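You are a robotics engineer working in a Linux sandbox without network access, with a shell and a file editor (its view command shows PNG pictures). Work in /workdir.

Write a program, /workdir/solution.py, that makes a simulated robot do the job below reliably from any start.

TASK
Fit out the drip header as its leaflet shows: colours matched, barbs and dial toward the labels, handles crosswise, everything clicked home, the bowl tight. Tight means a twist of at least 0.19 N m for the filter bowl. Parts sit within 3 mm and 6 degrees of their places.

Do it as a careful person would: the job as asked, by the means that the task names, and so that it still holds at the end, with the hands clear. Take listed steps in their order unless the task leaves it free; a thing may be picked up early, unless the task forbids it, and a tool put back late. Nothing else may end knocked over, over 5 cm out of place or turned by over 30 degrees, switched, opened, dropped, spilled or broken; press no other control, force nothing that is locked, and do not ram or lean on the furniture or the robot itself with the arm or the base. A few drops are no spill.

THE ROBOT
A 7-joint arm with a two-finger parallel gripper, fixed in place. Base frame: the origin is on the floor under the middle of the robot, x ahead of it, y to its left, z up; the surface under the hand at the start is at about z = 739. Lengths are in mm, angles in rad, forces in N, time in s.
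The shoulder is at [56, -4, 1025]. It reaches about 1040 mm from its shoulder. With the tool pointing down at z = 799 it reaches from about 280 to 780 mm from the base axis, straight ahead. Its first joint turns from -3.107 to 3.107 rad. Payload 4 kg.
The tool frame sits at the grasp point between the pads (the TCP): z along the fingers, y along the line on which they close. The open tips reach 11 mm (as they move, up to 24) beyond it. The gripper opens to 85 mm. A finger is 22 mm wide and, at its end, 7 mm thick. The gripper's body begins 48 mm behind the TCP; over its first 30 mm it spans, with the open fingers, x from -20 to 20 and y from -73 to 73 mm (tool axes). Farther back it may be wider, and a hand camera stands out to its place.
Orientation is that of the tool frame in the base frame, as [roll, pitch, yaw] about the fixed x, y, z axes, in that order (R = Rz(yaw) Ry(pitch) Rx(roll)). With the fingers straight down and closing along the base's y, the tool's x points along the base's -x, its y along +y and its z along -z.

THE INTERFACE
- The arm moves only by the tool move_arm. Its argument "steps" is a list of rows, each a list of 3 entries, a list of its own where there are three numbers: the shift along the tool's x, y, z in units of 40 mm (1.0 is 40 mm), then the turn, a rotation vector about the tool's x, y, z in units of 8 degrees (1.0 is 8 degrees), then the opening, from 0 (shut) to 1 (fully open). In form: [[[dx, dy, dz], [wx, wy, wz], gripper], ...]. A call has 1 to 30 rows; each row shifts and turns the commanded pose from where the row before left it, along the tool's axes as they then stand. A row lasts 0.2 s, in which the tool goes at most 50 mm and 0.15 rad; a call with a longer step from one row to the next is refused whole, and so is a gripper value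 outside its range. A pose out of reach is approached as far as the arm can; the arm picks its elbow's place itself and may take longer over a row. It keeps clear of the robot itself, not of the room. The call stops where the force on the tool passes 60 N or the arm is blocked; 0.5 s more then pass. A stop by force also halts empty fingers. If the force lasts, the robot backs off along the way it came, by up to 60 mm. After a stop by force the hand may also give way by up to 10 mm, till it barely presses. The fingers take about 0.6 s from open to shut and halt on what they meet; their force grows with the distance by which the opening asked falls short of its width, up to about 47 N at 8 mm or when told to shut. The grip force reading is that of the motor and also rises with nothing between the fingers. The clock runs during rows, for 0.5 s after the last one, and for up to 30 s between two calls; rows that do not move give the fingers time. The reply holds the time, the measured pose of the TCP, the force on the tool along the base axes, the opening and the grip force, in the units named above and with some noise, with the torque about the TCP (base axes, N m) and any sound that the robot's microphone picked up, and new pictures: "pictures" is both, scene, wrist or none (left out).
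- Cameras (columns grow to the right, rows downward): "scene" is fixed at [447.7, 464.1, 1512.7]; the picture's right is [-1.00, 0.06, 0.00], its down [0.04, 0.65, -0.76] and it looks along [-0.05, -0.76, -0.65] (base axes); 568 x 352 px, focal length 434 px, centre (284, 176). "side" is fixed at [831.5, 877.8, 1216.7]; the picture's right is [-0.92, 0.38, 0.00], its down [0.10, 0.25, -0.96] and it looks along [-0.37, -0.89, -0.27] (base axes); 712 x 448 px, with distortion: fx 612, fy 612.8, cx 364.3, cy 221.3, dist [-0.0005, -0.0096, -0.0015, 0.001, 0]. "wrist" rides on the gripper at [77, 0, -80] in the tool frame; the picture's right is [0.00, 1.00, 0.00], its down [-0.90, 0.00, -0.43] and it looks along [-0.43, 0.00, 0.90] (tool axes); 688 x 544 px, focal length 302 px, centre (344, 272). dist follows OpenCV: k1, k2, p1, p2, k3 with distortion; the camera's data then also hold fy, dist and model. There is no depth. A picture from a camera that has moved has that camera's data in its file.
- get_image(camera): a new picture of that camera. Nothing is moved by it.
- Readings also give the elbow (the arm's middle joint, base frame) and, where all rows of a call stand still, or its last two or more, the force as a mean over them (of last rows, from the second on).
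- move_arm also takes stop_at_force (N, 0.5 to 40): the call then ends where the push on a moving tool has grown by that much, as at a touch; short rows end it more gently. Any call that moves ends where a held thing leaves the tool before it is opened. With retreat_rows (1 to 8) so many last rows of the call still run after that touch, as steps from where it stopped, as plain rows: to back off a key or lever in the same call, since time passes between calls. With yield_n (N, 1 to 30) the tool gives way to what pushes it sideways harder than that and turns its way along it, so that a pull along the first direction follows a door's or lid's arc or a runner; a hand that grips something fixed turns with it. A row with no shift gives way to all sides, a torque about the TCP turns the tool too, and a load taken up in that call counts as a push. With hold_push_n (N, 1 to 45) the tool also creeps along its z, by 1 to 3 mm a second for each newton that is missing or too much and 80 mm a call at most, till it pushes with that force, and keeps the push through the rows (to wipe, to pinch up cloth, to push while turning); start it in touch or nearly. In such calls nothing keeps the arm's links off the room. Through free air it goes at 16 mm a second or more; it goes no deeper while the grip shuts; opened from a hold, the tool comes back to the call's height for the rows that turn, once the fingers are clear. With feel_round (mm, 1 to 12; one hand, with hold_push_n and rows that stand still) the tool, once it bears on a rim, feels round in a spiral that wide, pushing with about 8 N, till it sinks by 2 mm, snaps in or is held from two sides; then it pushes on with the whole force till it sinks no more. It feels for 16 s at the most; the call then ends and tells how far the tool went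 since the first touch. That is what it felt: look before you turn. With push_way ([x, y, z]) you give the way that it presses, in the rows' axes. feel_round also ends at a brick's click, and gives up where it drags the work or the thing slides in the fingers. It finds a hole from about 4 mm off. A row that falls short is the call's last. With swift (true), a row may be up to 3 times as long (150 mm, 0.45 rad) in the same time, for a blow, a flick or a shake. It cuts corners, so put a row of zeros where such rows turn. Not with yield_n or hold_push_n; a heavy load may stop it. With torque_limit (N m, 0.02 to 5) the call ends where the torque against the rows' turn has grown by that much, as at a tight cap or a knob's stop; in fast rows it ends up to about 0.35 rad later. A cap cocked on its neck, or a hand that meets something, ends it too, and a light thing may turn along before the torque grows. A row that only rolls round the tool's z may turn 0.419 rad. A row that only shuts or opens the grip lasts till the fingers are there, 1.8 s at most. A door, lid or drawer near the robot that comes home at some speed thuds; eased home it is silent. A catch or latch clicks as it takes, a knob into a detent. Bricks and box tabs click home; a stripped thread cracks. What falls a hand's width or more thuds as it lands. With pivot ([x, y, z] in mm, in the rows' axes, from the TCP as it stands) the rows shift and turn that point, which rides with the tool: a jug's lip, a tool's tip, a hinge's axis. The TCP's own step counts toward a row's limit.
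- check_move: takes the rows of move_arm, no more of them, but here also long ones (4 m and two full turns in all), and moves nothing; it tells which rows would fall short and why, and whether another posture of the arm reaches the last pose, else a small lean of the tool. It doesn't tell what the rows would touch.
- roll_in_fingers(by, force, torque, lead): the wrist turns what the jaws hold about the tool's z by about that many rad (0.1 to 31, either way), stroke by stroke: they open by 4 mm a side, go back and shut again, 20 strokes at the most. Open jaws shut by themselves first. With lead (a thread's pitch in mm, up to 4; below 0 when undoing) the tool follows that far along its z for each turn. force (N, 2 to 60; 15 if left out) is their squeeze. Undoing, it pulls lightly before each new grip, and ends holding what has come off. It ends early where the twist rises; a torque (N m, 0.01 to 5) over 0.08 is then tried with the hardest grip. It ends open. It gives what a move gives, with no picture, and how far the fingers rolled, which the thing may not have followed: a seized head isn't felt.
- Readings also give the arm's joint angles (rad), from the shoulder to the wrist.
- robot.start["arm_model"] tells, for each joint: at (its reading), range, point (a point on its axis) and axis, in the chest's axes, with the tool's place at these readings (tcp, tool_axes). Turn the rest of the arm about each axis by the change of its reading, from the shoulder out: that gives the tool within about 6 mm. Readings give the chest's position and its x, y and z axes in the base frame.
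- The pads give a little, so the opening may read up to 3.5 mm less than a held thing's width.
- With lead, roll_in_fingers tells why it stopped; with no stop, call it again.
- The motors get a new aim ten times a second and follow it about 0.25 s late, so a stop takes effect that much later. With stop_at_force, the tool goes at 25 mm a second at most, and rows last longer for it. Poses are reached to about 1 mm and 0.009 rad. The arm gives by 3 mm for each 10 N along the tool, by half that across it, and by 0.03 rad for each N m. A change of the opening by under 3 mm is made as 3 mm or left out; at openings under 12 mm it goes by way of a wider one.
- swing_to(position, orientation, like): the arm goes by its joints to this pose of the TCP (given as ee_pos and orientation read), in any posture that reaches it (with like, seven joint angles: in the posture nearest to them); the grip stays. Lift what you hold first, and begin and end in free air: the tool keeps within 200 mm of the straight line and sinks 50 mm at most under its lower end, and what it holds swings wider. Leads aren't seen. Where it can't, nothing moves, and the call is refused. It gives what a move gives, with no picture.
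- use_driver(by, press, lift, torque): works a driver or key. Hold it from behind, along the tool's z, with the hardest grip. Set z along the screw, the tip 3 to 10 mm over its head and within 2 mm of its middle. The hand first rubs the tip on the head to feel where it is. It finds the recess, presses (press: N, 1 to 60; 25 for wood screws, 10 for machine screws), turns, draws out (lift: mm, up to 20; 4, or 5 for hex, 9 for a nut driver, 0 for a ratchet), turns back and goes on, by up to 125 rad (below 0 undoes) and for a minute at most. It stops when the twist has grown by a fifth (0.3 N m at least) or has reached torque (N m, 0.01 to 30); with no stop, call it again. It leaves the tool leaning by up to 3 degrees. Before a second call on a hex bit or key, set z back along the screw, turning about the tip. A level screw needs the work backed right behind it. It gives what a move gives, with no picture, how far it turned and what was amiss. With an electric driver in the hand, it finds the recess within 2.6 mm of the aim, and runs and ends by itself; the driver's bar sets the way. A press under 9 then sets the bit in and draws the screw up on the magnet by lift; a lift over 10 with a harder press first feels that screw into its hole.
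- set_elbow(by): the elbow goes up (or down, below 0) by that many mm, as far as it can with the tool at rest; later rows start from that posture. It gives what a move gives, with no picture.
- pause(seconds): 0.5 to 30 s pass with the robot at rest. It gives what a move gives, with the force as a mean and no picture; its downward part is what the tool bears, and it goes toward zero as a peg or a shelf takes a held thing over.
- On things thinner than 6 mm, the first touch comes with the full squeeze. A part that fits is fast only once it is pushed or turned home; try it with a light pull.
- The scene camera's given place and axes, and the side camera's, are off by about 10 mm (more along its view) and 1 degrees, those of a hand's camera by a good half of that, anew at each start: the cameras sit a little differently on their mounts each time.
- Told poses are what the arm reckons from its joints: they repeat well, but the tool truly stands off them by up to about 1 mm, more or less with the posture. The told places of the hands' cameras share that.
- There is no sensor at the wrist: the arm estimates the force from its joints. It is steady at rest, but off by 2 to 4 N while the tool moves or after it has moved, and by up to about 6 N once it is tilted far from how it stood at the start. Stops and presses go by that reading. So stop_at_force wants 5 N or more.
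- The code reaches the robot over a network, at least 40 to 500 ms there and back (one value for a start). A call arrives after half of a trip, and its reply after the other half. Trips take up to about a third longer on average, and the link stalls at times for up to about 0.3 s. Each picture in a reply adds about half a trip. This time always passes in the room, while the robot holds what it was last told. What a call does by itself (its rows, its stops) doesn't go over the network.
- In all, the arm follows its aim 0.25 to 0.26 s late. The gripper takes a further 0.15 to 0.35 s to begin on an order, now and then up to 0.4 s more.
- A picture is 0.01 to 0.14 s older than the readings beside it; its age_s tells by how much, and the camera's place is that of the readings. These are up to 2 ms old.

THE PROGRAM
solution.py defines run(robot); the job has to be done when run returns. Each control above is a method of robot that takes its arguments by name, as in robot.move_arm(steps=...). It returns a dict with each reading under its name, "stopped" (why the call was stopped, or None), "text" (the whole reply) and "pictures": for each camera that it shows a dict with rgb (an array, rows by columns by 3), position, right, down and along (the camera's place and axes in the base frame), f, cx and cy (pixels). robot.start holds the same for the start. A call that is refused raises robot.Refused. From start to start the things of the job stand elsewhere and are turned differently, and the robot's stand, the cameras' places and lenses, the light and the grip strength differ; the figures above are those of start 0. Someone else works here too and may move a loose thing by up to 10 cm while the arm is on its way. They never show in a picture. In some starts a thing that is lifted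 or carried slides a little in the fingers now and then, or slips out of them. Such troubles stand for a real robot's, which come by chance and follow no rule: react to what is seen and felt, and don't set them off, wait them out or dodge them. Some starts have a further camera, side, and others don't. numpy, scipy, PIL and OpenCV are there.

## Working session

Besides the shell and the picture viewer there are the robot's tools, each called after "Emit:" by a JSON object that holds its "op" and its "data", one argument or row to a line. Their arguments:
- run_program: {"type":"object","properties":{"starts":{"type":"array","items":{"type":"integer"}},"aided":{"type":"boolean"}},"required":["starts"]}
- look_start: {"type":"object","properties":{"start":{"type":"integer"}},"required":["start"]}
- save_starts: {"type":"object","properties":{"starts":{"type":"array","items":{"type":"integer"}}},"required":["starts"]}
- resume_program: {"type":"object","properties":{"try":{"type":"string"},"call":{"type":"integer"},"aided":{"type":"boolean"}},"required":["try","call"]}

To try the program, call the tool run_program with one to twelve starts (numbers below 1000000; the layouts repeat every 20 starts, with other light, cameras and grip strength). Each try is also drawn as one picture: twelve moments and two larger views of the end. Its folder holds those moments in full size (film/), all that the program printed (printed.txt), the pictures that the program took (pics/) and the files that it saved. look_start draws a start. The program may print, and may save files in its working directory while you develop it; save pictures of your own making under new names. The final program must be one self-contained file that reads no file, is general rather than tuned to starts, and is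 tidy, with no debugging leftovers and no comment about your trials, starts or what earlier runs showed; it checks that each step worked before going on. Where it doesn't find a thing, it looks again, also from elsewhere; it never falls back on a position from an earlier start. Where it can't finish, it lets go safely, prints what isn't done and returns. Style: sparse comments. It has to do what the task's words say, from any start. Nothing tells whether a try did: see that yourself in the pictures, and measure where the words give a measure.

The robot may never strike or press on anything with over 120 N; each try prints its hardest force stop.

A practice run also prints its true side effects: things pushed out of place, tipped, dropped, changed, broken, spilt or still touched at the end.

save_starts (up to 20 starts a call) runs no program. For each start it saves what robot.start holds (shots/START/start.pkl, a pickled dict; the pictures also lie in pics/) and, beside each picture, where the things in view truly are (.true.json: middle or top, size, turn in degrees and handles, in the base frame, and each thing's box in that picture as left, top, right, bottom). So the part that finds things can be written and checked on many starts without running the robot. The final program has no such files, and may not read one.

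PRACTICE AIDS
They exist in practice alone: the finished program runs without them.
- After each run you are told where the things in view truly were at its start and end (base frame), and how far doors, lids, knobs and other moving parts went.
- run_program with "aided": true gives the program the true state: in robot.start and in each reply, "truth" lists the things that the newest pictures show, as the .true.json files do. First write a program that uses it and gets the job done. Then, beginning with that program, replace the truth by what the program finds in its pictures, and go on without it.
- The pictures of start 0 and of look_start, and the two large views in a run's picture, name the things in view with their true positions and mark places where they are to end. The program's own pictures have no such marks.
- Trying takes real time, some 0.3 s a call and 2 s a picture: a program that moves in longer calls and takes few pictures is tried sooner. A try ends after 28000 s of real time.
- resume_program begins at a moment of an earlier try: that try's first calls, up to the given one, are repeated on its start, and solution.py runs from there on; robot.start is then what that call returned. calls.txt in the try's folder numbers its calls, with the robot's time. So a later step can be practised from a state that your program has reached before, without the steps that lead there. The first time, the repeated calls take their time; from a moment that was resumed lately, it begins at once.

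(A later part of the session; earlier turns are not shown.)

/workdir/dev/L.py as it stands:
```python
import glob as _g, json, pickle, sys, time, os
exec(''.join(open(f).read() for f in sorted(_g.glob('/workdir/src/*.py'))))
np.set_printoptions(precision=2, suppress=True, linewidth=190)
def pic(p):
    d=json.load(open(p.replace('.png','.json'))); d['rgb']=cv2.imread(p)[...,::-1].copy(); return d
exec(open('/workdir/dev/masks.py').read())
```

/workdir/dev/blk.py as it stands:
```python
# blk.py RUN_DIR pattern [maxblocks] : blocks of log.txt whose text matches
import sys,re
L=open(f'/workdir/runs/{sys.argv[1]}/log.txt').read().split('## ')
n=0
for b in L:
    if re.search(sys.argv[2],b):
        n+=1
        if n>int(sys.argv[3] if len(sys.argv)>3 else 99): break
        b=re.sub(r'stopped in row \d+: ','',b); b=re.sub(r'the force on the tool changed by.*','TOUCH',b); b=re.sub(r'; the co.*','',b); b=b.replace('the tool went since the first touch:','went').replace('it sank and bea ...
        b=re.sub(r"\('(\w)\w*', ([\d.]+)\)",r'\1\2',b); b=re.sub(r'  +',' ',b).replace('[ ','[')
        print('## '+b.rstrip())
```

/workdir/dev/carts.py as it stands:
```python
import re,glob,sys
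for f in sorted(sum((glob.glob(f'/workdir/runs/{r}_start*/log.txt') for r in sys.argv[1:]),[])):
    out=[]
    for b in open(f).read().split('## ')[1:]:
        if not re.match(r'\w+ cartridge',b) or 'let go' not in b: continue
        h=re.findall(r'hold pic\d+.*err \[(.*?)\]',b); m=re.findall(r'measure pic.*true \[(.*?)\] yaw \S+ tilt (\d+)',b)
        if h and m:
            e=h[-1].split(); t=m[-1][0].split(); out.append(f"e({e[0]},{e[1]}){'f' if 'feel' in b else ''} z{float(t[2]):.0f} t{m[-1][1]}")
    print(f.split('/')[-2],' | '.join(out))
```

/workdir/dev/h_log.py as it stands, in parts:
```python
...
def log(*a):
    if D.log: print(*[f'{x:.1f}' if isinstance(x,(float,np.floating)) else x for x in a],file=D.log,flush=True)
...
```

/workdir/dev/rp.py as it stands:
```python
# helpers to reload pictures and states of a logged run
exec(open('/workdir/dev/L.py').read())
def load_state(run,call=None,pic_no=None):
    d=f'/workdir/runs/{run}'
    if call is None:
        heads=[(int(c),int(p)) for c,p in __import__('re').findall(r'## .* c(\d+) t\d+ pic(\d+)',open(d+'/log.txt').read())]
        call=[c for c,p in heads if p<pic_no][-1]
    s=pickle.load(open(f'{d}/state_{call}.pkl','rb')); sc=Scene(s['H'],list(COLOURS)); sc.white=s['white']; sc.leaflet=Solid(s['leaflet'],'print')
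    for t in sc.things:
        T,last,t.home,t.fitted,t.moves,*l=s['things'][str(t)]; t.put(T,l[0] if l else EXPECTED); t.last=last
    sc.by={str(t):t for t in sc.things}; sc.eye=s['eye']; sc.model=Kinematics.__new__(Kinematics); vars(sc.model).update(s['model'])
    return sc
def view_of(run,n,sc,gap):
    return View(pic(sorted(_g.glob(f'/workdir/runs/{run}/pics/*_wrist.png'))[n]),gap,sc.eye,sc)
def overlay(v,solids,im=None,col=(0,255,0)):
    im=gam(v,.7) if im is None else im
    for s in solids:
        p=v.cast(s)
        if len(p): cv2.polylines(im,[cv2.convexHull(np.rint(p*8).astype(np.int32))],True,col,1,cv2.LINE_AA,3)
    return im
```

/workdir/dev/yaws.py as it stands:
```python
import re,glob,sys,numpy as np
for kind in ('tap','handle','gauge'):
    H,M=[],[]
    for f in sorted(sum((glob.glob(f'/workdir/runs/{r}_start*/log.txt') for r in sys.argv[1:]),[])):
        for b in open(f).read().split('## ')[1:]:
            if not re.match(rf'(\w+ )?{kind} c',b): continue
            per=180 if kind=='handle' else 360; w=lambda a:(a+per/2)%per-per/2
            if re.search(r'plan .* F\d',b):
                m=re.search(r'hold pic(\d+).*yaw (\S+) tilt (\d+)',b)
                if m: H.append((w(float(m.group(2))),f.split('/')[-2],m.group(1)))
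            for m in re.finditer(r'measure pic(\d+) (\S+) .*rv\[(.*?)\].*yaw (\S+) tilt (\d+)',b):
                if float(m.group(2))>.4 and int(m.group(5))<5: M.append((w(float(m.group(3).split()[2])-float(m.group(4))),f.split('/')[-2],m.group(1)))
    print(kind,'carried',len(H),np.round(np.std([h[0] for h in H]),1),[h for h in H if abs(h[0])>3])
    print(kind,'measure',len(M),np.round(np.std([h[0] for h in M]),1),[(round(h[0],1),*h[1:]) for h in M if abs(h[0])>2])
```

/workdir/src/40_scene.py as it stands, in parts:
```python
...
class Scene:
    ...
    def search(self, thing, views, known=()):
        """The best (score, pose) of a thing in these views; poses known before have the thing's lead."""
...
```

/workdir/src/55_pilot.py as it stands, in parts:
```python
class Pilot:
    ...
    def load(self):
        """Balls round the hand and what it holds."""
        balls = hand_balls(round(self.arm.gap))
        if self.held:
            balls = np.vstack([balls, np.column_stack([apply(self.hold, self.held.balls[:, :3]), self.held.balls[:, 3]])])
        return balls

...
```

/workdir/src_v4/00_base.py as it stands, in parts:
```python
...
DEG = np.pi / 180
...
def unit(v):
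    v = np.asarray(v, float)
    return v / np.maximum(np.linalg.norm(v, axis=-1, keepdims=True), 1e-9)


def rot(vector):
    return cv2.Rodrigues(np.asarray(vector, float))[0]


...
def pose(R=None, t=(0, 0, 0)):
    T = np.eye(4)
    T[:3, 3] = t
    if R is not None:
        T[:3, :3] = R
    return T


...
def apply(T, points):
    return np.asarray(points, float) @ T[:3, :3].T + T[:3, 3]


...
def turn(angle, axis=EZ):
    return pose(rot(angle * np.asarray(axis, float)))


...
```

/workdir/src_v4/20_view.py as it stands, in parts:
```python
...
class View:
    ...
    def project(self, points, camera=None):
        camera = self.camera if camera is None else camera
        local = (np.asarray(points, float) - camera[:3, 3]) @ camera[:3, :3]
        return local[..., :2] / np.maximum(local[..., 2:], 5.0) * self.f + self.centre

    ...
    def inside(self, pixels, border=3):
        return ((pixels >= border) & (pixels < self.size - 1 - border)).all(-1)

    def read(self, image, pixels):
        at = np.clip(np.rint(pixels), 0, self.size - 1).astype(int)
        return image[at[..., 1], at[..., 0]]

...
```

```bash
cd /workdir; python3 dev/blk.py 021_start58 "gauge" | cut -c1-230; grep -h REFUSED runs/021_*/log.txt | cut -c40-200 | head -40
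```

```text
## gauge c600 t903 pic112 cpu62
 plan gauge s6.9 59/30 w45 tcp[0. 12.2 61.4] open63 up0.02 cpu1.1
 hover pic113 moved [-0.3 1. -0.5] apart 3.2 score 0.76 [err [1.4 1.3 -1.2] true [134.9 -153.8 11.1] yaw -46 tilt 90] 
 down pic114 moved [-0.5 -0.6 -0. ] apart 1.0 score 0.74 [err [0.9 0.6 -1.1] true [134.9 -153.8 11.1] yaw -46 tilt 90] 
 picked gap 45.0 edges 272
 hold pic116 [err [-0.5 -0.7 -0.7] true [69. 0.2 142.1] yaw -70 tilt 2]
 c623 t943 s8 foot [67.6 -0.3 71.3] F [2. -1. 1.] gap 45.0 TOUCH
 NOT in foot 71.2
 c624 t948 h8 f3 foot [65.2 -0.5 58.8] F [2. 1. 1.] gap 45.0 went [0.7, 1.6, -12.8] | SANK
 in foot 58.7
 c625 t950 h5 foot [64.9 -0.7 58.6] F [2. 1. 4.] gap 45.0 
 let go 0.1
 measure pic119 0.66 [66.9 0.4 58.5] rv[0. -0. -70.] [err [-0.2 0.2 -0.6] true [67. 0.2 94.1] yaw -69 tilt 0]
## gauge c632 t958 pic119 cpu66
 plan gauge F0.6 0/0 w22 tcp[0. 0. 57.8] open40 up1.00 cpu0.2
 measure pic120 0.87 [68. 0.4 58.5] rv[0. 0. -68.9] [err [0.8 0.1 -0.6] true [67. 0.2 94.1] yaw -69 tilt 0]
 hover pic120 moved [1.1 -0. -0. ] apart 1.4 score 0.83 [err [0.8 0.1 -0.6] true [67. 0.2 94.1] yaw -69 tilt 0] 
 down pic121 moved [-0.2 -0.7 -0.4] apart 1.0 score 0.90 [err [0.6 -0.6 -1. ] true [67. 0.2 94.1] yaw -69 tilt 0] 
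 picked gap 22.0 edges 292
 hold pic123 UNSEEN [err [1.8 -0.3 -0.5] true [67. 0.2 143.1] yaw -0 tilt 0]
 TROUBLE <run_path>.Trouble: it has turned in the fingers @ ['new', 'advance', 'carry_out', 'carry', 'check_hold']
 let go -1.5
## gauge c652 t998 pic123 cpu68
 STUDY gauge pic124-126 t1016 cpu5 0.67>0.67 [108.8 -159.8 8.6] rv[19.5 -72.9 24.1] up0.26 apart 43 [err [0.4 0.5 -1.3] true [78.9 -176.8 19.1] yaw -150 tilt 75]
 plan gauge F2.8 60/15 w22 tcp[3.5 0. 53.7] open40 up0.26 cpu0.2
 hover pic127 moved [0.8 0.4 -0.2] apart 1.8 score 0.79 [err [1.1 1. -1.8] true [78.9 -176.8 19.1] yaw -150 tilt 75] 
 down pic128 moved [-0.9 -0.7 -0.1] apart 1.3 score 0.78 [err [0.3 0.4 -1.8] true [78.9 -176.8 19.1] yaw -150 tilt 75] 
 picked gap 22.0 edges 268
 hold pic130 [err [-0.7 -0.5 -1.9] true [69. 0.2 144.1] yaw 180 tilt 1]
 c684 t1050 s8 foot [68. -0.4 70.8] F [0. 0. 4.] gap 22.0 TOUCH
 NOT in foot 70.7
 c685 t1055 h8 f3 foot [65.5 0.2 58.3] F [1. -1. 2.] gap 22.0 went [-0.6, 3.0, -12.4] | SANK
 in foot 58.2
 c686 t1057 h20 foot [65.1 0.5 57.9] F [-1. -2. 19.] gap 22.0 
 c687 t1059 h30 foot [65.5 0.3 56.8] F [-0. -2. 29.] gap 22.0 heard: snap
 c688 t1060 h5 foot [65.6 0.4 56.7] F [1. -2. 5.] gap 22.0 
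 let go -0.8
 measure pic133 0.42 [67.8 -0. 57.7] rv[-0. 0. -0.7] [err [0.8 -0.3 -0.5] true [67. 0.2 93.1] yaw 180 tilt 0]
 -> gauge home True fitted True
ere; nothing [1.11, 0.28, 0.93, 2.1, -0.44, 0.65, -1.47] [-0.58, -0.19, 0.0, 2.09, -0.01, 1.02, 0.07]
ere; nothing [0.34, 0.04, 0.55, 2.1, -0.23, 0.83, -0.7] [-0.58, -0.19, 0.0, 2.09, -0.01, 1.02, 0.07]
ere; nothing [-0.02, -0.08, 0.37, 2.1, -0.11, 0.92, -0.33] [-0.58, -0.19, 0.0, 2.09, -0.01, 1.02, 0.07]
ere; nothing [-0.29, -0.14, 0.2, 2.1, -0.06, 0.97, -0.13] [-0.58, -0.19, 0.0, 2.09, -0.01, 1.02, 0.07]
ere; nothing [0.69, 0.75, 0.44, 1.96, 0.19, 1.13, -2.6] [1.39, 0.77, -0.02, 1.76, 0.68, 1.21, 0.53]
ere; nothing [-2.11, 0.84, 0.07, 1.73, -1.04, 1.29, -0.55] [-1.91, 0.77, 0.02, 1.55, -0.58, 1.15, 2.26]
ere; nothing [-1.97, 0.8, 0.0, 1.57, -0.66, 1.15, 2.36] [-1.94, 0.88, 0.01, 1.69, -0.77, 1.35, -0.46]
ere; nothing [-0.68, 0.92, 0.36, 1.49, 1.63, -0.84, -1.14] [-0.18, 0.92, -0.03, 1.36, 0.87, 1.13, 1.0]
ere; nothing [-0.68, 0.92, 0.36, 1.49, 1.63, -0.84, -1.14] [-0.43, 0.92, 0.17, 1.42, 1.25, 0.14, -0.07]
ere; nothing [-0.46, 0.94, 0.43, 1.46, 1.39, -0.45, -0.65] [-0.43, 0.92, 0.17, 1.42, 1.25, 0.14, -0.07]
ere; nothing [0.02, 0.74, -0.02, 1.57, -1.09, 0.49, -0.02] [0.39, 0.39, -0.05, 2.16, -2.15, -1.46, 0.52]
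ere; nothing [0.02, 0.74, -0.02, 1.57, -1.09, 0.49, -0.02] [0.21, 0.56, -0.04, 1.86, -1.62, -0.48, 0.25]
ere; nothing [0.83, 1.18, 0.04, 0.73, 0.62, 1.57, -2.49] [0.89, 1.12, -0.01, 0.87, 0.89, 1.49, 1.1]
ere; nothing [-2.11, 0.82, 0.02, 1.67, -1.02, 1.0, 2.34] [-2.09, 0.9, 0.02, 1.44, -0.82, 1.21, -0.82]
ere; nothing [-2.11, 0.81, 0.01, 1.7, -1.03, 0.97, 2.34] [-2.09, 0.91, 0.02, 1.42, -0.82, 1.23, -0.84]
ere; nothing [-0.58, 0.84, 0.14, 1.24, 1.79, -0.83, -1.38] [-0.4, 0.72, 0.19, 1.24, 0.92, 0.64, -0.38]
ere; nothing [-0.44, 0.78, 0.25, 1.24, 1.37, -0.13, -0.94] [-0.4, 0.72, 0.19, 1.24, 0.92, 0.64, -0.38]
ere; nothing [-0.63, 0.7, -0.36, 1.95, -1.46, -0.63, 0.96] [-0.44, 0.84, -0.19, 1.34, -0.27, 0.53, 1.14]
ere; nothing [-0.61, 1.04, 0.04, 1.13, 0.74, 0.23, 0.38] [-0.87, 0.82, -0.02, 1.83, 1.13, -0.88, -0.47]
ere; nothing [-0.51, 0.46, 0.05, 2.22, -1.88, -0.62, 0.8] [-0.98, 0.66, 0.03, 1.89, -1.28, 0.42, 0.13]
ere; nothing [0.16, 1.01, -0.01, 1.19, 0.84, 1.25, -2.15] [0.14, 1.09, -0.01, 0.98, 0.75, 1.43, 1.0]
```

```bash
cd /workdir; cat dev/pp.py | head -30; python3 dev/pp.py 021_start58:122 021_start58:123 021_start58:124 021_start58:125 021_start58:126 021_start58:127 021_start58:130 021_start58:131 021_start58:132 021_start58:133
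```

```text
# pp.py run:pic ... : montage of wrist pictures (log numbering), middle crop
import sys,glob,cv2,numpy as np
ims=[]
for a in [a for a in sys.argv[1:] if ':' in a]:
    r,n=a.split(':'); f=sorted(glob.glob(f'/workdir/runs/{r}/pics/*_wrist.png'))[int(n)]; im=cv2.imread(f)
    im=(255*(im/255.)**.7).astype(np.uint8); im=im if '-f' in sys.argv else im[150:500,170:520]
    im=cv2.resize(im,(400,400*im.shape[0]//im.shape[1])); cv2.putText(im,a[4:],(4,16),0,.5,(0,0,255)); ims.append(im)
c=min(len(ims),4 if len(ims)!=6 else 3)
while len(ims)%c: ims.append(ims[0]*0)
cv2.imwrite('/tmp/m.png',np.vstack([np.hstack(ims[k:k+c]) for k in range(0,len(ims),c)]))
```

View /tmp/m.png

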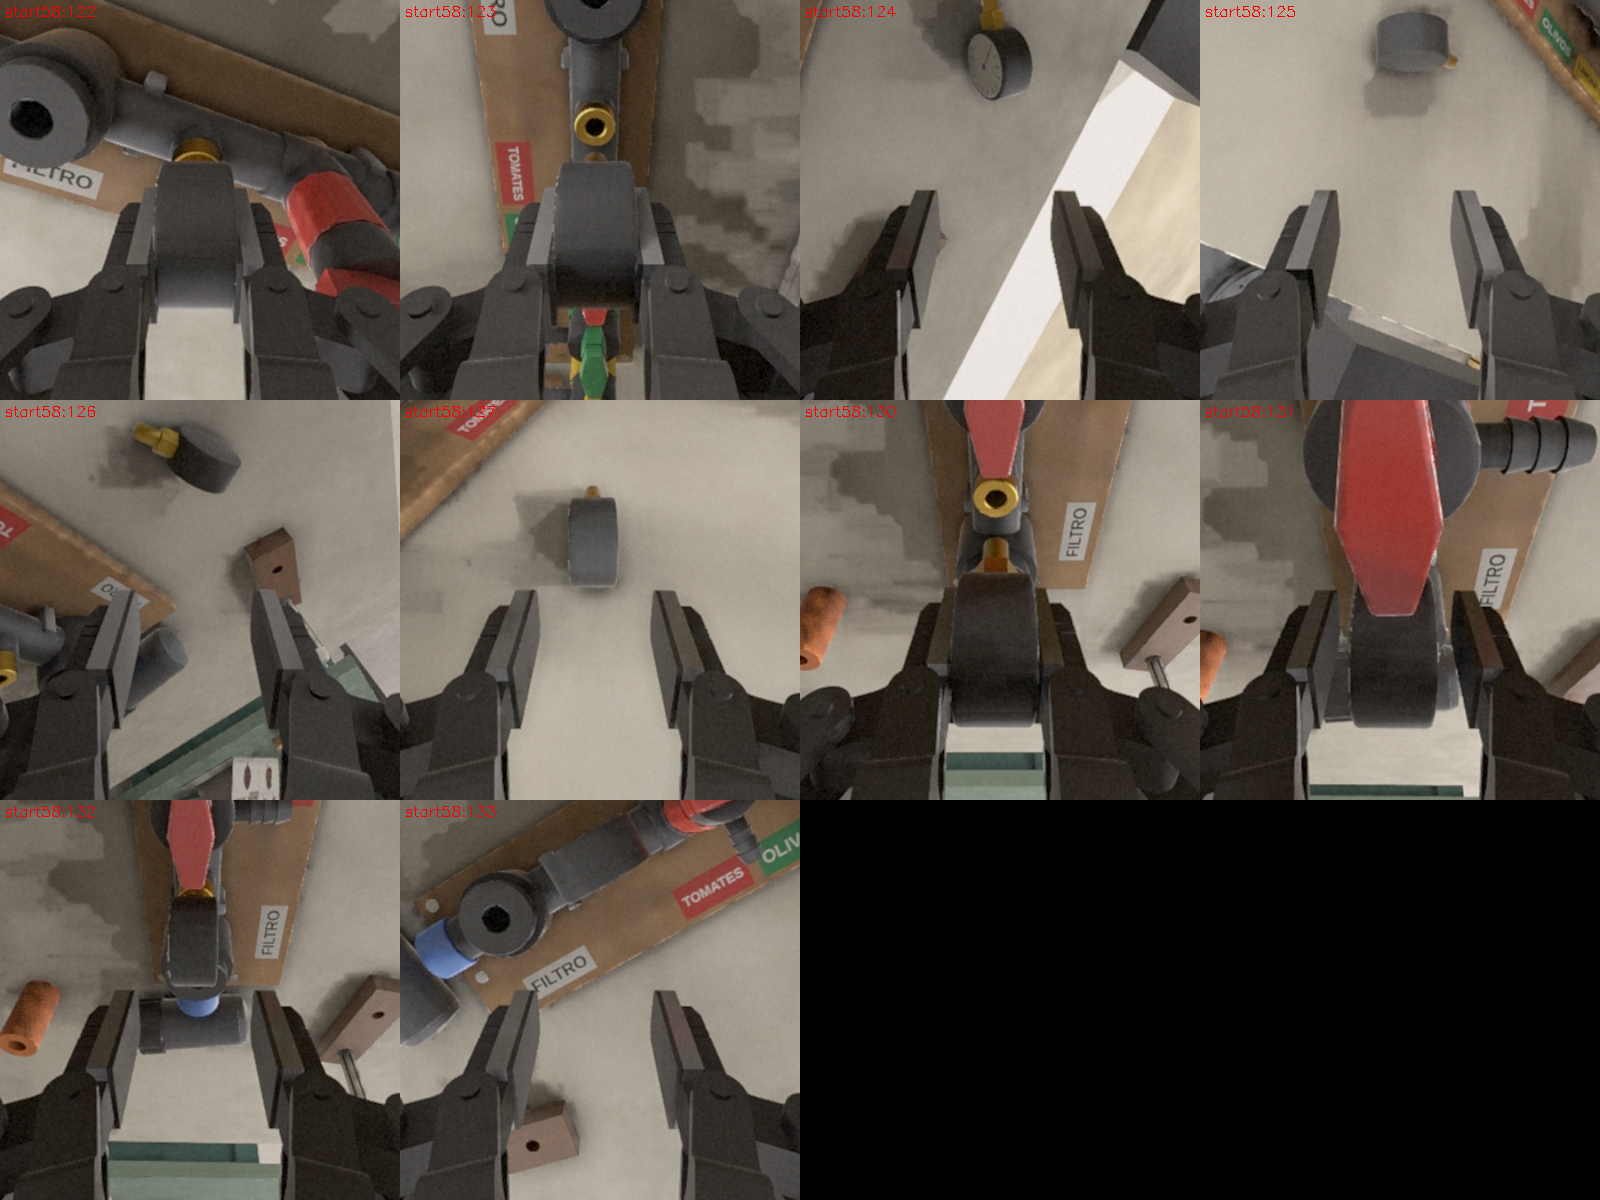

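```bash
cd /workdir; sed -n 1,110p src/20_view.py; cat > dev/t_dial.py <<'E'
exec(open('/workdir/dev/rp.py').read())
import re
def face(side):
    g=np.array([(x,z) for x in np.arange(-18,18.1,1.) for z in np.arange(-18,18.1,1.) if np.hypot(x,z)<18.1])
    return np.column_stack([g[:,0],np.full(len(g),11.*side),47.5+g[:,1]])
rows=[]; crops=[]
for f in sorted(_g.glob('/workdir/runs/0[12][1-3]_start*/log.txt')):
    run=f.split('/')[-2]; L=open(f).read(); H=re.findall(r'## (.*) c(\d+) t\d+ pic(\d+)',L)
    k=[i for i,h in enumerate(H) if h[0]=='spine']
    if not k: continue
    try: sc=load_state(run,int(H[k[0]][1]))
    except Exception as e: continue
    g=sc.by['gauge']; N=len(_g.glob(f'/workdir/runs/{run}/pics/*_wrist.png'))
    T=g.pose@turn(np.pi*(run=='021_start58'))
    for n in range(int(H[k[0]][2])+1,N):
        d=json.load(open(sorted(_g.glob(f'/workdir/runs/{run}/pics/*_wrist.json'))[n])); o=np.array(d['position']); c=apply(T,(0,0,47.5)); cs=unit(o-c)@T[:3,1]
        if abs(cs)<.3 or np.linalg.norm(o-c)>330: continue
        v=view_of(run,n,sc,60); side=np.sign(cs); P=apply(T,face(side)); px=v.project(P)
        if not v.inside(px).all() or v.read(v.hand,px).any(): continue
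        x=v.read(v.image,px); lum=x.mean(1)
        a=np.linspace(0,2*np.pi,60); R=apply(T,np.array([(22.5*np.cos(t),y,47.5+22.5*np.sin(t)) for t in a for y in (-6,0,6)])); nr=unit(R-c); m=(unit(v.origin-R)*nr).sum(1)>.3
        y=v.read(v.image,v.project(R[m]))
        rows.append((run,n,side,cs,np.linalg.norm(o-c),np.median(lum),np.median(y.mean(1)),np.log(np.median(x[:,0])/np.median(x[:,2]))-np.log(np.median(y[:,0])/np.median(y[:,2])),(np.percentile(lum,50)-np.percentile(lum,5))/np.median(lum)))
for side in (-1,1):
    r=[x for x in rows if x[2]==side]; A=np.array([x[5:] for x in r]); print('dial' if side<0 else 'back',len(r),len({x[0] for x in r}))
    for name,col in (('lum',A[:,0]),('ratio',np.log(A[:,0]/A[:,1])),('chroma',A[:,2]),('tex',A[:,3])): print('  ',name,np.percentile(col,[0,3,10,50,90,97,100]))
pickle.dump(rows,open('/tmp/dial.pkl','wb'))
E
OMP_NUM_THREADS=1 python3 dev/t_dial.py
```

```text
MOUNT = pose(np.array([[0, -0.9021, -0.4314], [1, 0, 0], [0, -0.4314, 0.9021]]), (77.0, 0.0, -79.7))
COLOURS = ('red', 'green', 'yellow', 'blue')
# Weights on white-balanced RGB that are high on a material and low on what lies round it.
CONTRAST = {'red': (1, -0.5, -0.5), 'green': (-1, 1.5, -0.5), 'yellow': (0.3, 0.7, -1), 'blue': (-0.5, -0.5, 1),
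            'orange': (1.2, -0.4, -0.8), 'wood': (2, -0.5, -1.5), 'black': (-0.45, -0.33, -0.2),
            'white': (0.2, 0.33, 0.45), 'pale': (0.2, 0.33, 0.45), 'grey': (-2.6, -0.3, 2.6)}
# Materials that can't be told apart where they meet. Pale is white that may lie in shade.
KIN = collections.defaultdict(tuple, {a: pair for pair in (('black', 'grey'), ('white', 'pale'), ('wood', 'orange')) for a in pair})


def alike(a, b):
    return a == b or a in KIN[b]


def fill(canvas, pixels, value):
    if len(pixels):
        cv2.fillConvexPoly(canvas, cv2.convexHull(np.rint(pixels.clip(-20000, 20000) * 8).astype(np.int32)), value, shift=3)


class View:
    """One picture of the hand camera, white-balanced on the table top."""

    def __init__(self, picture, gap, eye, scene=None):
        told = pose(np.column_stack([picture['right'], picture['down'], picture['along']]), picture['position'])
        self.tool = told @ inv(MOUNT)
        self.gap, self.f, self.centre = gap, picture['f'], np.array([picture['cx'], picture['cy']]) - 0.5
        self.raw = picture['rgb']
        self.size = np.array(self.raw.shape[1::-1])
        self.set_eye(eye)
        self.balance(scene)

    def set_eye(self, eye):
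        self.eye = eye
        self.camera = self.tool @ eye
        self.origin = self.camera[:3, 3]
        self.fingers = placed([*finger_solids(round(self.gap)), PALM], self.tool)
        self.hand = self.paint(self.fingers, 3)

    def balance(self, scene):
        """Divides the picture by a smooth one of the bare table."""
        logs = np.log(cv2.resize(self.raw, None, fx=1 / 8, fy=1 / 8, interpolation=cv2.INTER_AREA) + 0.5)
        v, u = np.meshgrid(*(np.linspace(-1, 1, n) for n in logs.shape[:2]), indexing='ij')
        terms = np.stack([1 + 0 * u, u, v, u * u, u * v, v * v], -1)
        pixels = (np.stack([u, v], -1) + 1) / 2 * (self.size - 8) + 4
        free = ~self.read(self.hand, pixels)
        if scene:
            bare = scene.on_table(self.on_level(pixels, TABLE)) & ~self.read(self.paint(scene.solids(), 4), pixels)
            free &= bare | ((free & bare).sum() < 30)
        base = np.log(scene.white) if scene and scene.white is not None else np.median(logs[free & (scene is not None or v < 0.3)], 0)
        weights = np.zeros((6, 3))
        for tint, light in ((0.06, 0.6), (0.045, 0.5), (0.03, 0.4), (0.025, 0.3)):
            off = logs - base - terms @ weights
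            plain = free & (np.abs(off - off.mean(-1, keepdims=True)).max(-1) < tint) & (np.abs(off.mean(-1)) < light)
            A = terms[plain]
            weights = np.linalg.solve(A.T @ A + np.diag([3, 15, 15, 40, 40, 40]), A.T @ (logs[plain] - base))
        field = np.exp(base + terms @ weights).astype(np.float32)
        self.white, self.masks = np.median(field[free], 0), {}
        self.image = cv2.GaussianBlur(self.raw / cv2.resize(field, tuple(self.size)), (0, 0), 0.6)

    def project(self, points, camera=None):
        camera = self.camera if camera is None else camera
        local = (np.asarray(points, float) - camera[:3, 3]) @ camera[:3, :3]
        return local[..., :2] / np.maximum(local[..., 2:], 5.0) * self.f + self.centre

    def on_level(self, pixels, z):
        flat = (np.asarray(pixels, float) - self.centre) / self.f
        rays = flat @ self.camera[:3, :2].T + self.camera[:3, 2]
        return self.origin + rays * ((z - self.origin[2]) / np.minimum(rays[..., 2:], -0.02))

    def inside(self, pixels, border=3):
        return ((pixels >= border) & (pixels < self.size - 1 - border)).all(-1)

    def read(self, image, pixels):
        at = np.clip(np.rint(pixels), 0, self.size - 1).astype(int)
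        return image[at[..., 1], at[..., 0]]

    def cast(self, solid):
        """Pixels whose hull is the picture of a solid, also of one that reaches behind the camera."""
        corners, depth = solid.corners, (solid.corners - self.origin) @ self.camera[:3, 2] - 15
        ahead = depth > 0
        if not ahead.all():
            share = (depth[ahead, None] / (depth[ahead, None] - depth[~ahead]))[..., None]
            corners = np.vstack([corners[ahead], *(corners[ahead, None] * (1 - share) + corners[~ahead] * share)])
        return self.project(corners)

    def paint(self, solids, grow=0):
        """The pixels that these solids cover."""
        canvas = np.zeros(self.raw.shape[:2], np.uint8)
        for solid in solids:
            fill(canvas, self.cast(solid), 1)
        return cv2.dilate(canvas, np.ones((2 * grow + 1,) * 2)) > 0

    def mask(self, colour, loose=False):
        """Where a material plainly shows; if loose, where it may lie in glare or shade."""
        if not self.masks:
            hue, sat, value = cv2.split(cv2.cvtColor(cv2.GaussianBlur(self.image, (0, 0), 0.6), cv2.COLOR_RGB2HSV))
            vivid, cold = sat * value > 0.09, (hue > 185) & (hue < 260)
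            red, green, yellow = (hue > 340) | (hue < 10), (hue > 105) & (hue < 175), (hue > 37) & (hue < 62)
            brown = (hue >= 10) & (hue <= 37)
            grey = cold & (sat > 0.06) & (sat <= 0.47) & (value < 1.3)
            black = (sat <= 0.47) & ((cold & (sat > 0.06) & (value < 0.85)) | (value < 0.27))
            white = (sat < 0.3) & ((cold & (sat > 0.045) & (value > 0.95)) | ((value > 1.3) & (cold | (sat < 0.06))))
            dull = grey | black | ((sat < 0.12) & (value < 0.7))
            masks = {'red': (red & (sat > 0.42) & vivid, red & (sat > 0.2)),
                     'green': (green & (sat > 0.25) & (sat * value > 0.06), (hue > 90) & (hue < 190) & (sat > 0.1)),
                     'yellow': (yellow & (sat > 0.46) & vivid, (hue > 30) & (hue < 66) & (sat > 0.27)),
                     'blue': (cold & (sat > 0.47) & vivid, cold & (sat > 0.25)),
                     'orange': ((hue > 5) & (hue < 32) & (sat > 0.6) & vivid, (red | brown) & (sat > 0.3)),Traceback (most recent call last):
  File "/workdir/dev/t_dial.py", line 14, in <module>
    T=g.pose@turn(np.pi*(run=='021_start58'))
      ~~~~~~^~~~~~~~~~~~~~~~~~~~~~~~~~~~~~~~~
ValueError: matmul: Input operand 0 does not have enough dimensions (has 0, gufunc core with signature (n?,k),(k,m?)->(n?,m?) requires 1)
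```

```bash
cd /workdir; sed -i "s/    T=g.pose@turn/    if g.pose is None or not g.fitted: continue\n    T=g.pose@turn/" dev/t_dial.py; OMP_NUM_THREADS=1 python3 dev/t_dial.py; sed -n 110,125p src/20_view.py
```

```text
dial 13 5
   lum [1.25 1.28 1.37 1.77 1.88 1.98 2.02]
   ratio [1.16 1.21 1.32 1.57 1.71 2.04 2.22]
   chroma [-0.16 -0.11 -0.01  0.03  0.1   0.1   0.1 ]
   tex [0.12 0.13 0.15 0.18 0.64 0.76 0.78]
back 29 15
   lum [0.24 0.24 0.25 0.28 0.31 0.35 0.44]
   ratio [-0.54 -0.51 -0.49 -0.34 -0.13 -0.07 -0.04]
   chroma [-0.08  0.07  0.13  0.16  0.19  0.23  0.25]
   tex [0.07 0.1  0.11 0.15 0.17 0.18 0.19]
                     'orange': ((hue > 5) & (hue < 32) & (sat > 0.6) & vivid, (red | brown) & (sat > 0.3)),
                     'wood': (brown & (sat > 0.2) & (sat * value < 0.5), (red | (hue < 25)) & (sat > 0.07)),
                     'grey': (grey, dull), 'black': (black, dull),
                     'white': (white, (sat < 0.12) & cold), 'pale': (white, (sat < 0.22) | grey)}
            self.masks = {name: sure.view(np.uint8) + (sure | maybe | (value < 0.4)) for name, (sure, maybe) in masks.items()}
        return self.masks[colour] > 1 - loose

    def blobs(self, mask, least):
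        """The pixels of each connected patch of at least this many."""
        count, labels, stats, _ = cv2.connectedComponentsWithStats(mask.astype(np.uint8), connectivity=8)
        found = []
        for k in np.flatnonzero(stats[1:count, 4] >= least) + 1:
            x, y, w, h = stats[k, :4]
            found.append(np.argwhere(labels[y:y + h, x:x + w] == k)[:, ::-1] + [x, y])
        return found
```

```bash
cd /workdir; cat > dev/t_dial2.py <<'E'
exec(open('/workdir/dev/rp.py').read())
import re
def face(side):
    g=np.array([(x,z) for x in np.arange(-17,17.1,2.) for z in np.arange(-17,17.1,2.) if np.hypot(x,z)<17.1])
    return np.column_stack([g[:,0],np.full(len(g),11.*side),47.5+g[:,1]])
rows=[]
def feat(run,n,sc,T,gap,far=480):
    v=view_of(run,n,sc,gap); c=apply(T,(0,0,47.5)); cs=unit(v.origin-c)@T[:3,1]
    if abs(cs)<.35 or np.linalg.norm(v.origin-c)>far: return
    side=np.sign(cs); px=v.project(apply(T,face(side)))
    if not v.inside(px).all() or v.read(v.hand,px).any(): return
    lum=v.read(v.image,px).mean(1)
    a=np.linspace(0,2*np.pi,60); R=apply(T,np.array([(22.5*np.cos(t),y,47.5+22.5*np.sin(t)) for t in a for y in (-5,0,5)])); nr=unit(R-c); m=(unit(v.origin-R)*nr).sum(1)>.4
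    y=v.read(v.image,v.project(R[m])).mean(1) if m.mean()>.1 else [np.nan]
    rows.append((run[1:].replace('start',''),n,side,round(T[2,1]*side,1),round(np.median(lum),2),round(np.log(np.median(lum)/np.median(y)),2)))
for f in sorted(_g.glob('/workdir/runs/0[12][1-3]_start*/log.txt')):
    run=f.split('/')[-2]; L=open(f).read(); H=re.findall(r'## (.*) c(\d+) t\d+ pic(\d+)',L)
    if not H: continue
    try: sc=load_state(run,int(H[0][1]))
    except Exception as e: continue
    g=sc.by['gauge']
    if g.pose is None: continue
    for n in range(1,10): feat(run,n,sc,g.pose,85)
    for i,h in enumerate(H[:-1]):
        if h[0]=='gauge':
            b=L.split('## ')[i+1]; m=re.search(r'hover pic(\d+) moved .* apart (\S+) score',b)
            if m and float(m.group(2))<5 and 'STUDY' not in b:
                sc=load_state(run,int(h[1])); feat(run,int(m.group(1)),sc,sc.by['gauge'].pose,63)
sc=load_state('021_start58',652); T=sc.header@pose(rot(np.array([19.5,-72.9,24.1])*DEG),(108.8,-159.8,8.6))@turn(np.pi); k=len(rows)
for n in (124,125,126): feat('021_start58',n,sc,T,40)
print(rows[k:])
for side in (-1,1):
  for up in (0,1):
    r=[x for x in rows if x[2]==side and (x[3]>.7)==up]
    if not r: continue
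    A=np.array([x[4:] for x in r]); print('dial' if side<0 else 'back','up' if up else 'side',len(r),len({x[0] for x in r}))
    for name,col in (('lum',A[:,0]),('ratio',A[:,1])): print('  ',name,np.nanpercentile(col,[0,3,10,50,90,97,100]))
E
OMP_NUM_THREADS=1 python3 dev/t_dial2.py 2>&1 | sed 's/np.float[0-9]*//g'
```

```text
Traceback (most recent call last):
  File "/workdir/dev/t_dial2.py", line 28, in <module>
    sc=load_state(run,int(h[1])); feat(run,int(m.group(1)),sc,sc.by['gauge'].pose,63)
                                  ~~~~^^^^^^^^^^^^^^^^^^^^^^^^^^^^^^^^^^^^^^^^^^^^^^^
  File "/workdir/dev/t_dial2.py", line 8, in feat
    v=view_of(run,n,sc,gap); c=apply(T,(0,0,47.5)); cs=unit(v.origin-c)@T[:3,1]
                               ~~~~~^^^^^^^^^^^^^^
  File "<string>", line 57, in apply
TypeError: 'NoneType' object is not subscriptable
```

```bash
cd /workdir; sed -i "s/^def feat(run,n,sc,T,gap,far=480):/def feat(run,n,sc,T,gap,far=480):\n    if T is None: return/" dev/t_dial2.py; OMP_NUM_THREADS=1 python3 dev/t_dial2.py 2>&1 | sed 's/np.float[0-9]*//g'
```

```text
[('21_58', 124, (-1.0), (0.0), (0.57), (1.0))]
dial side 3 3
   lum [0.57 0.63 0.75 1.49 1.63 1.66 1.67]
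   ratio [1.   1.03 1.1  1.48 1.57 1.58 1.59]
dial up 5 1
   lum [1.18 1.18 1.18 1.2  1.25 1.26 1.26]
   ratio [1.94 1.94 1.95 1.97 2.08 2.1  2.11]
back side 4 4
   lum [0.12 0.12 0.13 0.14 0.26 0.29 0.31]
   ratio [-0.86 -0.86 -0.86 -0.77 -0.43 -0.35 -0.32]
back up 81 22
   lum [0.27 0.27 0.28 0.32 0.39 0.41 0.48]
   ratio [-0.31 -0.24 -0.13  0.54  1.    1.09  1.13]
```

```bash
cd /workdir; python3 dev/yaws.py 021 | cut -c1-600; python3 dev/carts.py 021; grep -c SQUARE runs/021_*/log.txt; python3 - <<'E'
import re,glob,collections
R=collections.defaultdict(list)
for f in glob.glob('/workdir/runs/021_start*/log.txt'):
    for b in open(f).read().split('## ')[1:]:
        m=re.search(r'pressed foot (\S+) click (\w+)',b)
        if m: R[b.split('\n')[0].split()[-5],m.group(2)].append(float(m.group(1)))
for k,v in R.items(): print(k,sorted(v))
E
for s in 58 60 61 62 63 64; do echo "$s: $(grep -E '^## ' runs/021_start$s/log.txt | awk '{n=$2; if ($3 !~ /^c[0-9]/) n=substr($2,1,1) substr($3,1,1); printf "%s ", n}')"; done; grep -h TROUBLE runs/021_*/log.txt | cut -c1-220
```

```text
tap carried 24 0.6 []
tap measure 30 0.6 []
handle carried 24 0.7 []
handle measure 24 0.4 []
gauge carried 7 63.0 [(-180.0, '021_start58', '130')]
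gauge measure 11 51.5 [(179.3, '021_start58', '133'), (2.1, '021_start61', '112')]
021_start58 e(0.8,-1.2) z75 t1 | e(1.6,-1.) z81 t1 | e(0.3,-1.) z81 t1 | e(1.3,-0.5) z78 t1
021_start60 e(0.3,-0.9) z80 t3 | e(-0.1,-0.7) z81 t1 | e(0.,-1.7) z79 t2 | e(-0.2,-1.) z74 t4
021_start61 e(-0.1,-1.) z81 t0 | e(-0.4,-1.5)f z79 t1 | e(-0.6,-1.2) z74 t0 | e(-1.,-1.2) z78 t1
021_start62 e(0.4,0.1) z80 t3 | e(0.,0.5) z74 t0 | e(-0.2,0.1) z76 t1 | e(-0.,-0.5) z74 t1
021_start63 e(0.7,0.3) z74 t0 | e(0.7,0.3) z79 t8 | e(0.2,1.2) z80 t2 | e(0.3,0.4) z75 t1
021_start64 e(-0.1,-0.9) z74 t1 | e(-0.,-0.6) z80 t0 | e(-0.5,-0.2) z77 t1 | e(-0.1,-0.1) z78 t1
runs/021_start58/log.txt:0
runs/021_start60/log.txt:0
runs/021_start61/log.txt:0
runs/021_start62/log.txt:0
runs/021_start63/log.txt:1
runs/021_start64/log.txt:0
('cartridge', 'False') [58.2, 58.3, 58.4, 58.4, 58.5, 58.5, 58.5, 58.5, 58.6, 58.6, 58.6, 58.7, 58.7, 58.7, 58.7, 58.8, 58.8, 58.8, 58.9, 58.9, 58.9, 58.9, 58.9, 59.0]
('bowl', 'False') [58.6, 58.7, 58.9, 59.0, 59.0, 59.1]
('tap', 'True') [58.6, 58.6, 58.7, 58.8, 58.9]
('spine', 'False') [58.9]
58: rc rc gc gc yc yc bc bc rt rt gt gt yt yt yt bt bt bt rh gh yh bh gauge gauge gauge spine dp bowl bowl bowl 
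60: rc rc gc gc gc yc yc bc bc rt rt rt gt yt yt bt bt gt gt rh gh yh bh gauge gauge gauge spine dp dp dp bowl bowl bowl 
61: rc rc gc gc yc yc bc bc rt rt gt gt yt yt bt bt rh gh yh bh gauge gauge spine dp bowl bowl bowl 
62: rc rc gc gc yc yc bc bc rt rt rt gt gt gt yt yt yt bt bt gt rh gh yh bh gauge gauge spine spine dp bowl bowl bowl 
63: rc rc gc gc yc yc bc bc rt rt gt gt gt yt yt bt bt bt bt bt rh gh yh yh bh gauge gauge gauge spine dp bowl bowl bowl 
64: rc rc gc gc yc bc bc yc yc yc rt rt rt gt gt yt yt bt bt bt yt yt yt rh gh yh bh gauge gauge gauge spine dp bowl bowl bowl 
  TROUBLE <run_path>.Trouble: there is no free way there @ ['new', 'advance', 'carry_out', 'carry', 'go_near', 'travel', 'route']
  TROUBLE <run_path>.Trouble: it has turned in the fingers @ ['new', 'advance', 'carry_out', 'carry', 'check_hold']
  TROUBLE <run_path>.Trouble: the green tap has slid too far in the fingers @ ['new', 'advance', 'carry_out', 'carry']
  TROUBLE <run_path>.Trouble: the arm stopped on its way: stopped in row 8: the held thing left the tool; the commanded pose is now the measured one @ ['new', 'advance', 'carry_out', 'carry', 'go_near', 'travel']
  TROUBLE <run_path>.Trouble: the arm stopped: stopped in row 3: the held thing left the tool; the commanded pose is now the measured one @ ['new', 'advance', 'carry_out', 'new', 'pick', 'move']
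  TROUBLE <run_path>.Trouble: the arm stopped on its way: stopped in row 12: the held thing left the tool; the commanded pose is now the measured one @ ['new', 'advance', 'carry_out', 'carry', 'go_near', 'travel']
  TROUBLE <run_path>.Trouble: the arm stopped on its way: the held thing left the tool; the commanded pose is now the measured one @ ['new', 'advance', 'carry_out', 'carry', 'go_near', 'travel']
```

```bash
cd /workdir; python3 dev/blk.py 021_start58 "blue tap" | cut -c1-200 | grep -v "^ c[0-9]"; echo; python3 dev/blk.py 021_start63 "blue tap|yellow handle" | cut -c1-200 | grep -v "^ c[0-9].*h[0-9]"; echo; python3 dev/blk.py 021_start60 "green tap" 1 | cut -c1-200;  python3 dev/blk.py 021_start62 "spine" | cut -c1-200
```

```text
## blue tap c410 t631 pic68 cpu47
 plan blue tap s5.5 24/68 w34 tcp[15.8 3.7 26.7] open52 up-0.03 cpu0.4
 hover pic69 moved [0.1 -0.9 -0.9] apart 2.2 score 0.79 [err [0.3 -1. -0.6] true [552.1 28.8 14.1] yaw 178 tilt 90] 
 down pic70 moved [-0.1 -0.2 0.1] apart 0.4 score 0.57 [err [0.2 -1.1 -0.4] true [552.1 28.8 14.1] yaw 178 tilt 90] 
 picked gap 32.9 edges 300
 TROUBLE <run_path>.Trouble: there is no free way there @ ['new', 'advance', 'carry_out', 'carry', 'go_near', 'travel', 'route']
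 hold pic72 [err [0.5 -1.1 -0.8] true [553.1 28.8 104.1] yaw 178 tilt 90]
 hold pic73 [err [-0.6 -0.6 -0.3] true [504.1 69.9 64.1] yaw 87 tilt 90]
 let go -0.7
## blue tap c432 t664 pic73 cpu51
 plan blue tap s4.3 38/52 w34 tcp[13.4 3.8 33.7] open52 up-0.00 cpu0.4
 hover pic74 moved [1.3 0.4 -0.1] apart 3.4 score 0.78 [err [0.8 0.4 -0.6] true [504.1 69.9 14.1] yaw 87 tilt 90] 
 down pic75 moved [-0.3 -0.3 -0.3] apart 2.5 score 0.75 [err [0.7 0.1 0.1] true [504.1 69.9 14.1] yaw 87 tilt 90] 
 picked gap 32.9 edges 292
 hold pic77 [err [0.4 0. 1.2] true [495.1 68.9 80.1] yaw 149 tilt 0]
 let go 0.7
## blue tap c454 t702 pic77 cpu53
 plan blue tap F1.2 0/0 w34 tcp[0. 0. 37.] open52 up1.00 cpu0.4
 hover pic78 moved [0.1 -1.5 -0.1] apart 1.5 score 0.81 [err [0.5 -0.2 0.4] true [495.1 67.9 30.1] yaw 149 tilt 0] 
 down pic79 moved [0.4 0.8 -0.1] apart 0.9 score 0.82 [err [0.8 0.6 0.3] true [495.1 67.9 30.1] yaw 149 tilt 0] 
 picked gap 34.1 edges 299
 hold pic81 [err [-0.1 -0.6 -0.4] true [324. -10. 147.1] yaw -0 tilt 0]
 NOT in foot 71.7
 in foot 59.1
 let go -1.4
 measure pic84 0.86 [323.9 -0.3 57.6] rv[-0. 0. 0.] [err [0.9 -0. -1.1] true [323. -11. 89.1] yaw -0 tilt 0]
 -> blue tap home True fitted True

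## blue tap c392 t698 pic68 cpu45
 plan blue tap s7.0 9/8 w34 tcp[20.7 5. 19.8] open52 up-0.02 cpu1.3
 hover pic69 moved [-0.3 0. -0.9] apart 1.1 score 0.81 [err [-0.1 -0.7 -1.7] true [220.8 97. 14.2] yaw -49 tilt 90] 
 down pic70 moved [-0.2 -0.5 0.1] apart 0.7 score 0.82 [err [-0.3 -1.2 -1.5] true [220.8 97. 14.2] yaw -49 tilt 90] 
 picked gap 32.8 edges 295
 hold pic72 [err [0.7 0.1 -0.9] true [295.5 -173.1 65.2] yaw 78 tilt 89]
 let go -1.4
## blue tap c414 t741 pic72 cpu47
 plan blue tap s4.3 45/45 w34 tcp[11.9 3.4 29.4] open52 up0.00 cpu0.7
 hover pic73 moved [-0.6 1.2 -1.4] apart 2.7 score 0.81 [err [0.3 -0. -1.6] true [294.8 -172.4 14.2] yaw 75 tilt 90] 
 down pic74 moved [0.3 0.2 0. ] apart 0.5 score 0.74 [err [0.6 0.2 -1.4] true [294.8 -172.4 14.2] yaw 75 tilt 90] 
 picked gap 33.2 edges 280
 hold pic76 [err [-0.3 -0.5 -0. ] true [272.8 -187.3 80.2] yaw -45 tilt 1]
 let go 0.4
## blue tap c434 t780 pic76 cpu50
 plan blue tap F1.1 0/0 w34 tcp[0. 0. 37.] open52 up1.00 cpu0.4
 hover pic77 moved [1.2 0.9 -0. ] apart 1.6 score 0.75 [err [0.1 1.3 0.5] true [273.6 -188. 30.2] yaw -45 tilt 0] 
 down pic78 moved [0.1 0.2 -0.1] apart 0.5 score 0.71 [err [0.3 1.5 0.4] true [273.6 -188. 30.2] yaw -45 tilt 0] 
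 picked gap 34.0 edges 276
 hold pic80 [err [-0.5 0.8 -0.1] true [324.6 -11.2 146.2] yaw -0 tilt 0]
 c453 t810 s8 foot [324. 0.1 71.7] F [0. -0. -3.] gap 34.0 TOUCH
 NOT in foot 71.5
 in foot 59.3
 let go -2.7
 measure pic83 0.87 [324.4 -0.3 58.6] rv[-0.1 -0. -3.2] [err [0.5 0.3 -1.1] true [323.2 -11.2 90.2] yaw -3 tilt 0]
## blue tap c464 t832 pic83 cpu52
 plan blue tap F1.5 0/0 w34 tcp[0. 0. 37.] open52 up1.00 cpu0.3
 SQUARE 3.2
 measure pic86 0.88 [324.1 -0.9 58.4] rv[-0.1 0. -0.5] [err [0.1 0.5 -1.2] true [323.9 -12. 90.2] yaw -0 tilt 0]
## blue tap c477 t852 pic86 cpu53
 c484 t864 s7 tcp [323.7 -0.5 135.7] F [-1. 2. -1.] gap 13.6 TOUCH
 pressed foot 58.6 click True
 measure pic88 0.88 [324. -0.6 56. ] rv[-0.1 -0.1 -0.2] [err [-0.1 -0.7 -2.7] true [323.9 -10.5 89.2] yaw -0 tilt 0]
 -> blue tap home True fitted True
## yellow handle c547 t962 pic102 cpu57
 plan yellow handle s6.6 45/45 w40 tcp[0. 11.9 26.8] open58 up1.00 cpu0.2
 hover pic103 moved [-0.1 -0.5 -0. ] apart 0.5 score 0.90 [err [-0.3 -0.7 0.3] true [537. 229. 8.2] yaw -15 tilt 0] 
 down pic104 moved [0.1 0.2 -0. ] apart 0.2 score 0.90 [err [-0.2 -0.5 0.3] true [537. 229. 8.2] yaw -15 tilt 0] 
 picked gap 40.0 edges 277
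 hold pic106 [err [-0.1 0.4 -0.1] true [459.8 60. 58.2] yaw -15 tilt 0]
 let go -0.1
## yellow handle c568 t996 pic106 cpu57
 plan yellow handle F1.7 0/0 w16 tcp[0. 0. 28.9] open34 up1.00 cpu0.2
 hover pic107 moved [1.2 -0.1 -0. ] apart 1.3 score 0.88 [err [0. -0.2 0.5] true [461.2 60. 8.2] yaw -15 tilt 0] 
 down pic108 moved [-0. -0.1 -0.1] apart 0.2 score 0.80 [err [-0. -0.3 0.4] true [461.2 60. 8.2] yaw -15 tilt 0] 
 picked gap 15.5 edges 296
 hold pic110 [err [0.6 0.6 -0.5] true [259.6 0.1 170.2] yaw -0 tilt 0]
 c588 t1028 s8 foot [260.4 -0.1 118.3] F [-0. 2. -1.] gap 15.5 TOUCH
 NOT in foot 118.1
 in foot 111.2
 let go -0.9
 measure pic113 0.87 [259.9 -0.6 109.9] rv[-0. 0. -179.5] [err [-0.4 0. -0.7] true [260.3 -0.6 119.2] yaw 1 tilt 0]
 -> yellow handle home True fitted True

## green tap c306 t576 pic52 cpu45
 plan green tap s4.2 35/52 w34 tcp[13.4 3.7 33.7] open52 up0.05 cpu0.4
 hover pic53 moved [0.4 0.7 -0.7] apart 4.9 score 0.77 [err [-0.5 0.3 -0.5] true [701.6 -74.9 14. ] yaw -28 tilt 90] 
 down pic54 moved [1.2 -0.5 -0. ] apart 1.6 score 0.75 [err [0.4 -0.3 -0.4] true [701.6 -74.9 14. ] yaw -28 tilt 90] 
 picked gap 32.8 edges 292
 hold pic56 [err [-0.2 -0.6 0.3] true [539. -183.7 79. ] yaw -76 tilt 2]
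 TROUBLE <run_path>.Trouble: the green tap has slid too far in the fingers @ ['new', 'advance', 'carry_out', 'carry']
 hold pic57 [err [-0.4 -0.5 -0.2] true [539. -182.3 137. ] yaw -75 tilt 3]
 REFUSED swing_to it found no way there; nothing [-2.11, 0.84, 0.07, 1.73, -1.04, 1.29, -0.55] [-1.91, 0.77, 0.02, 1.55, -0.58, 1.15, 2.26]
 hold pic58 [err [0.1 -1. 0.1] true [565.8 -180.9 64. ] yaw 53 tilt 88]
 let go 0.5
## spine c686 t1042 pic135 cpu64
 plan spine F0.4 0/0 w15 tcp[0. 0. 53.6] open33 up1.00 cpu0.4
 hover pic136 moved [0.7 0.5 0. ] apart 0.8 score 0.69 [err [1.2 0.5 0.1] true [-225.1 -120.9 52.1] yaw 29 tilt 0] 
 down pic137 moved [0. 0. 0.] apart 0.0 score 0.13 [err [1.2 0.5 0.1] true [-225.1 -120.9 52.1] yaw 29 tilt 0] 
 picked gap 14.8 edges 277
 hold pic139 [err [0.3 -0.2 -0.5] true [-0.9 -0.1 155.1] yaw -3 tilt 0]
 in foot 59.0
 c701 t1065 h20 foot [0. -0.1 58. ] F [-5. 3. 21.] gap 14.8 heard: snap
 c702 t1067 h5 foot [-0. -0.1 58. ] F [-4. 2. 5.] gap 14.8 
 let go -0.0
 measure pic141 0.25 [0.4 -0.5 65.7] rv[0.2 0.1 109.7] [err [1.4 -0.3 7.6] true [-0.9 -0.1 104.1] yaw -3 tilt 0]
 -> spine home True fitted False
## spine c707 t1071 pic141 cpu65
 c714 t1082 h30 tcp [0.5 -0.2 174. ] F [-4. 3. 30.] gap 0.0 
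 c715 t1083 h38 tcp [0.5 -0.2 174. ] F [-5. 4. 38.] gap 0.0 
 c716 t1085 h45 tcp [0.6 -0.3 174. ] F [-5. 5. 45.] gap 0.0 
 c717 t1087 h5 tcp [0.4 0.1 174.1] F [-1. 2. 5.] gap 0.0 
 pressed foot 58.9 click False
 -> spine home True fitted True
```

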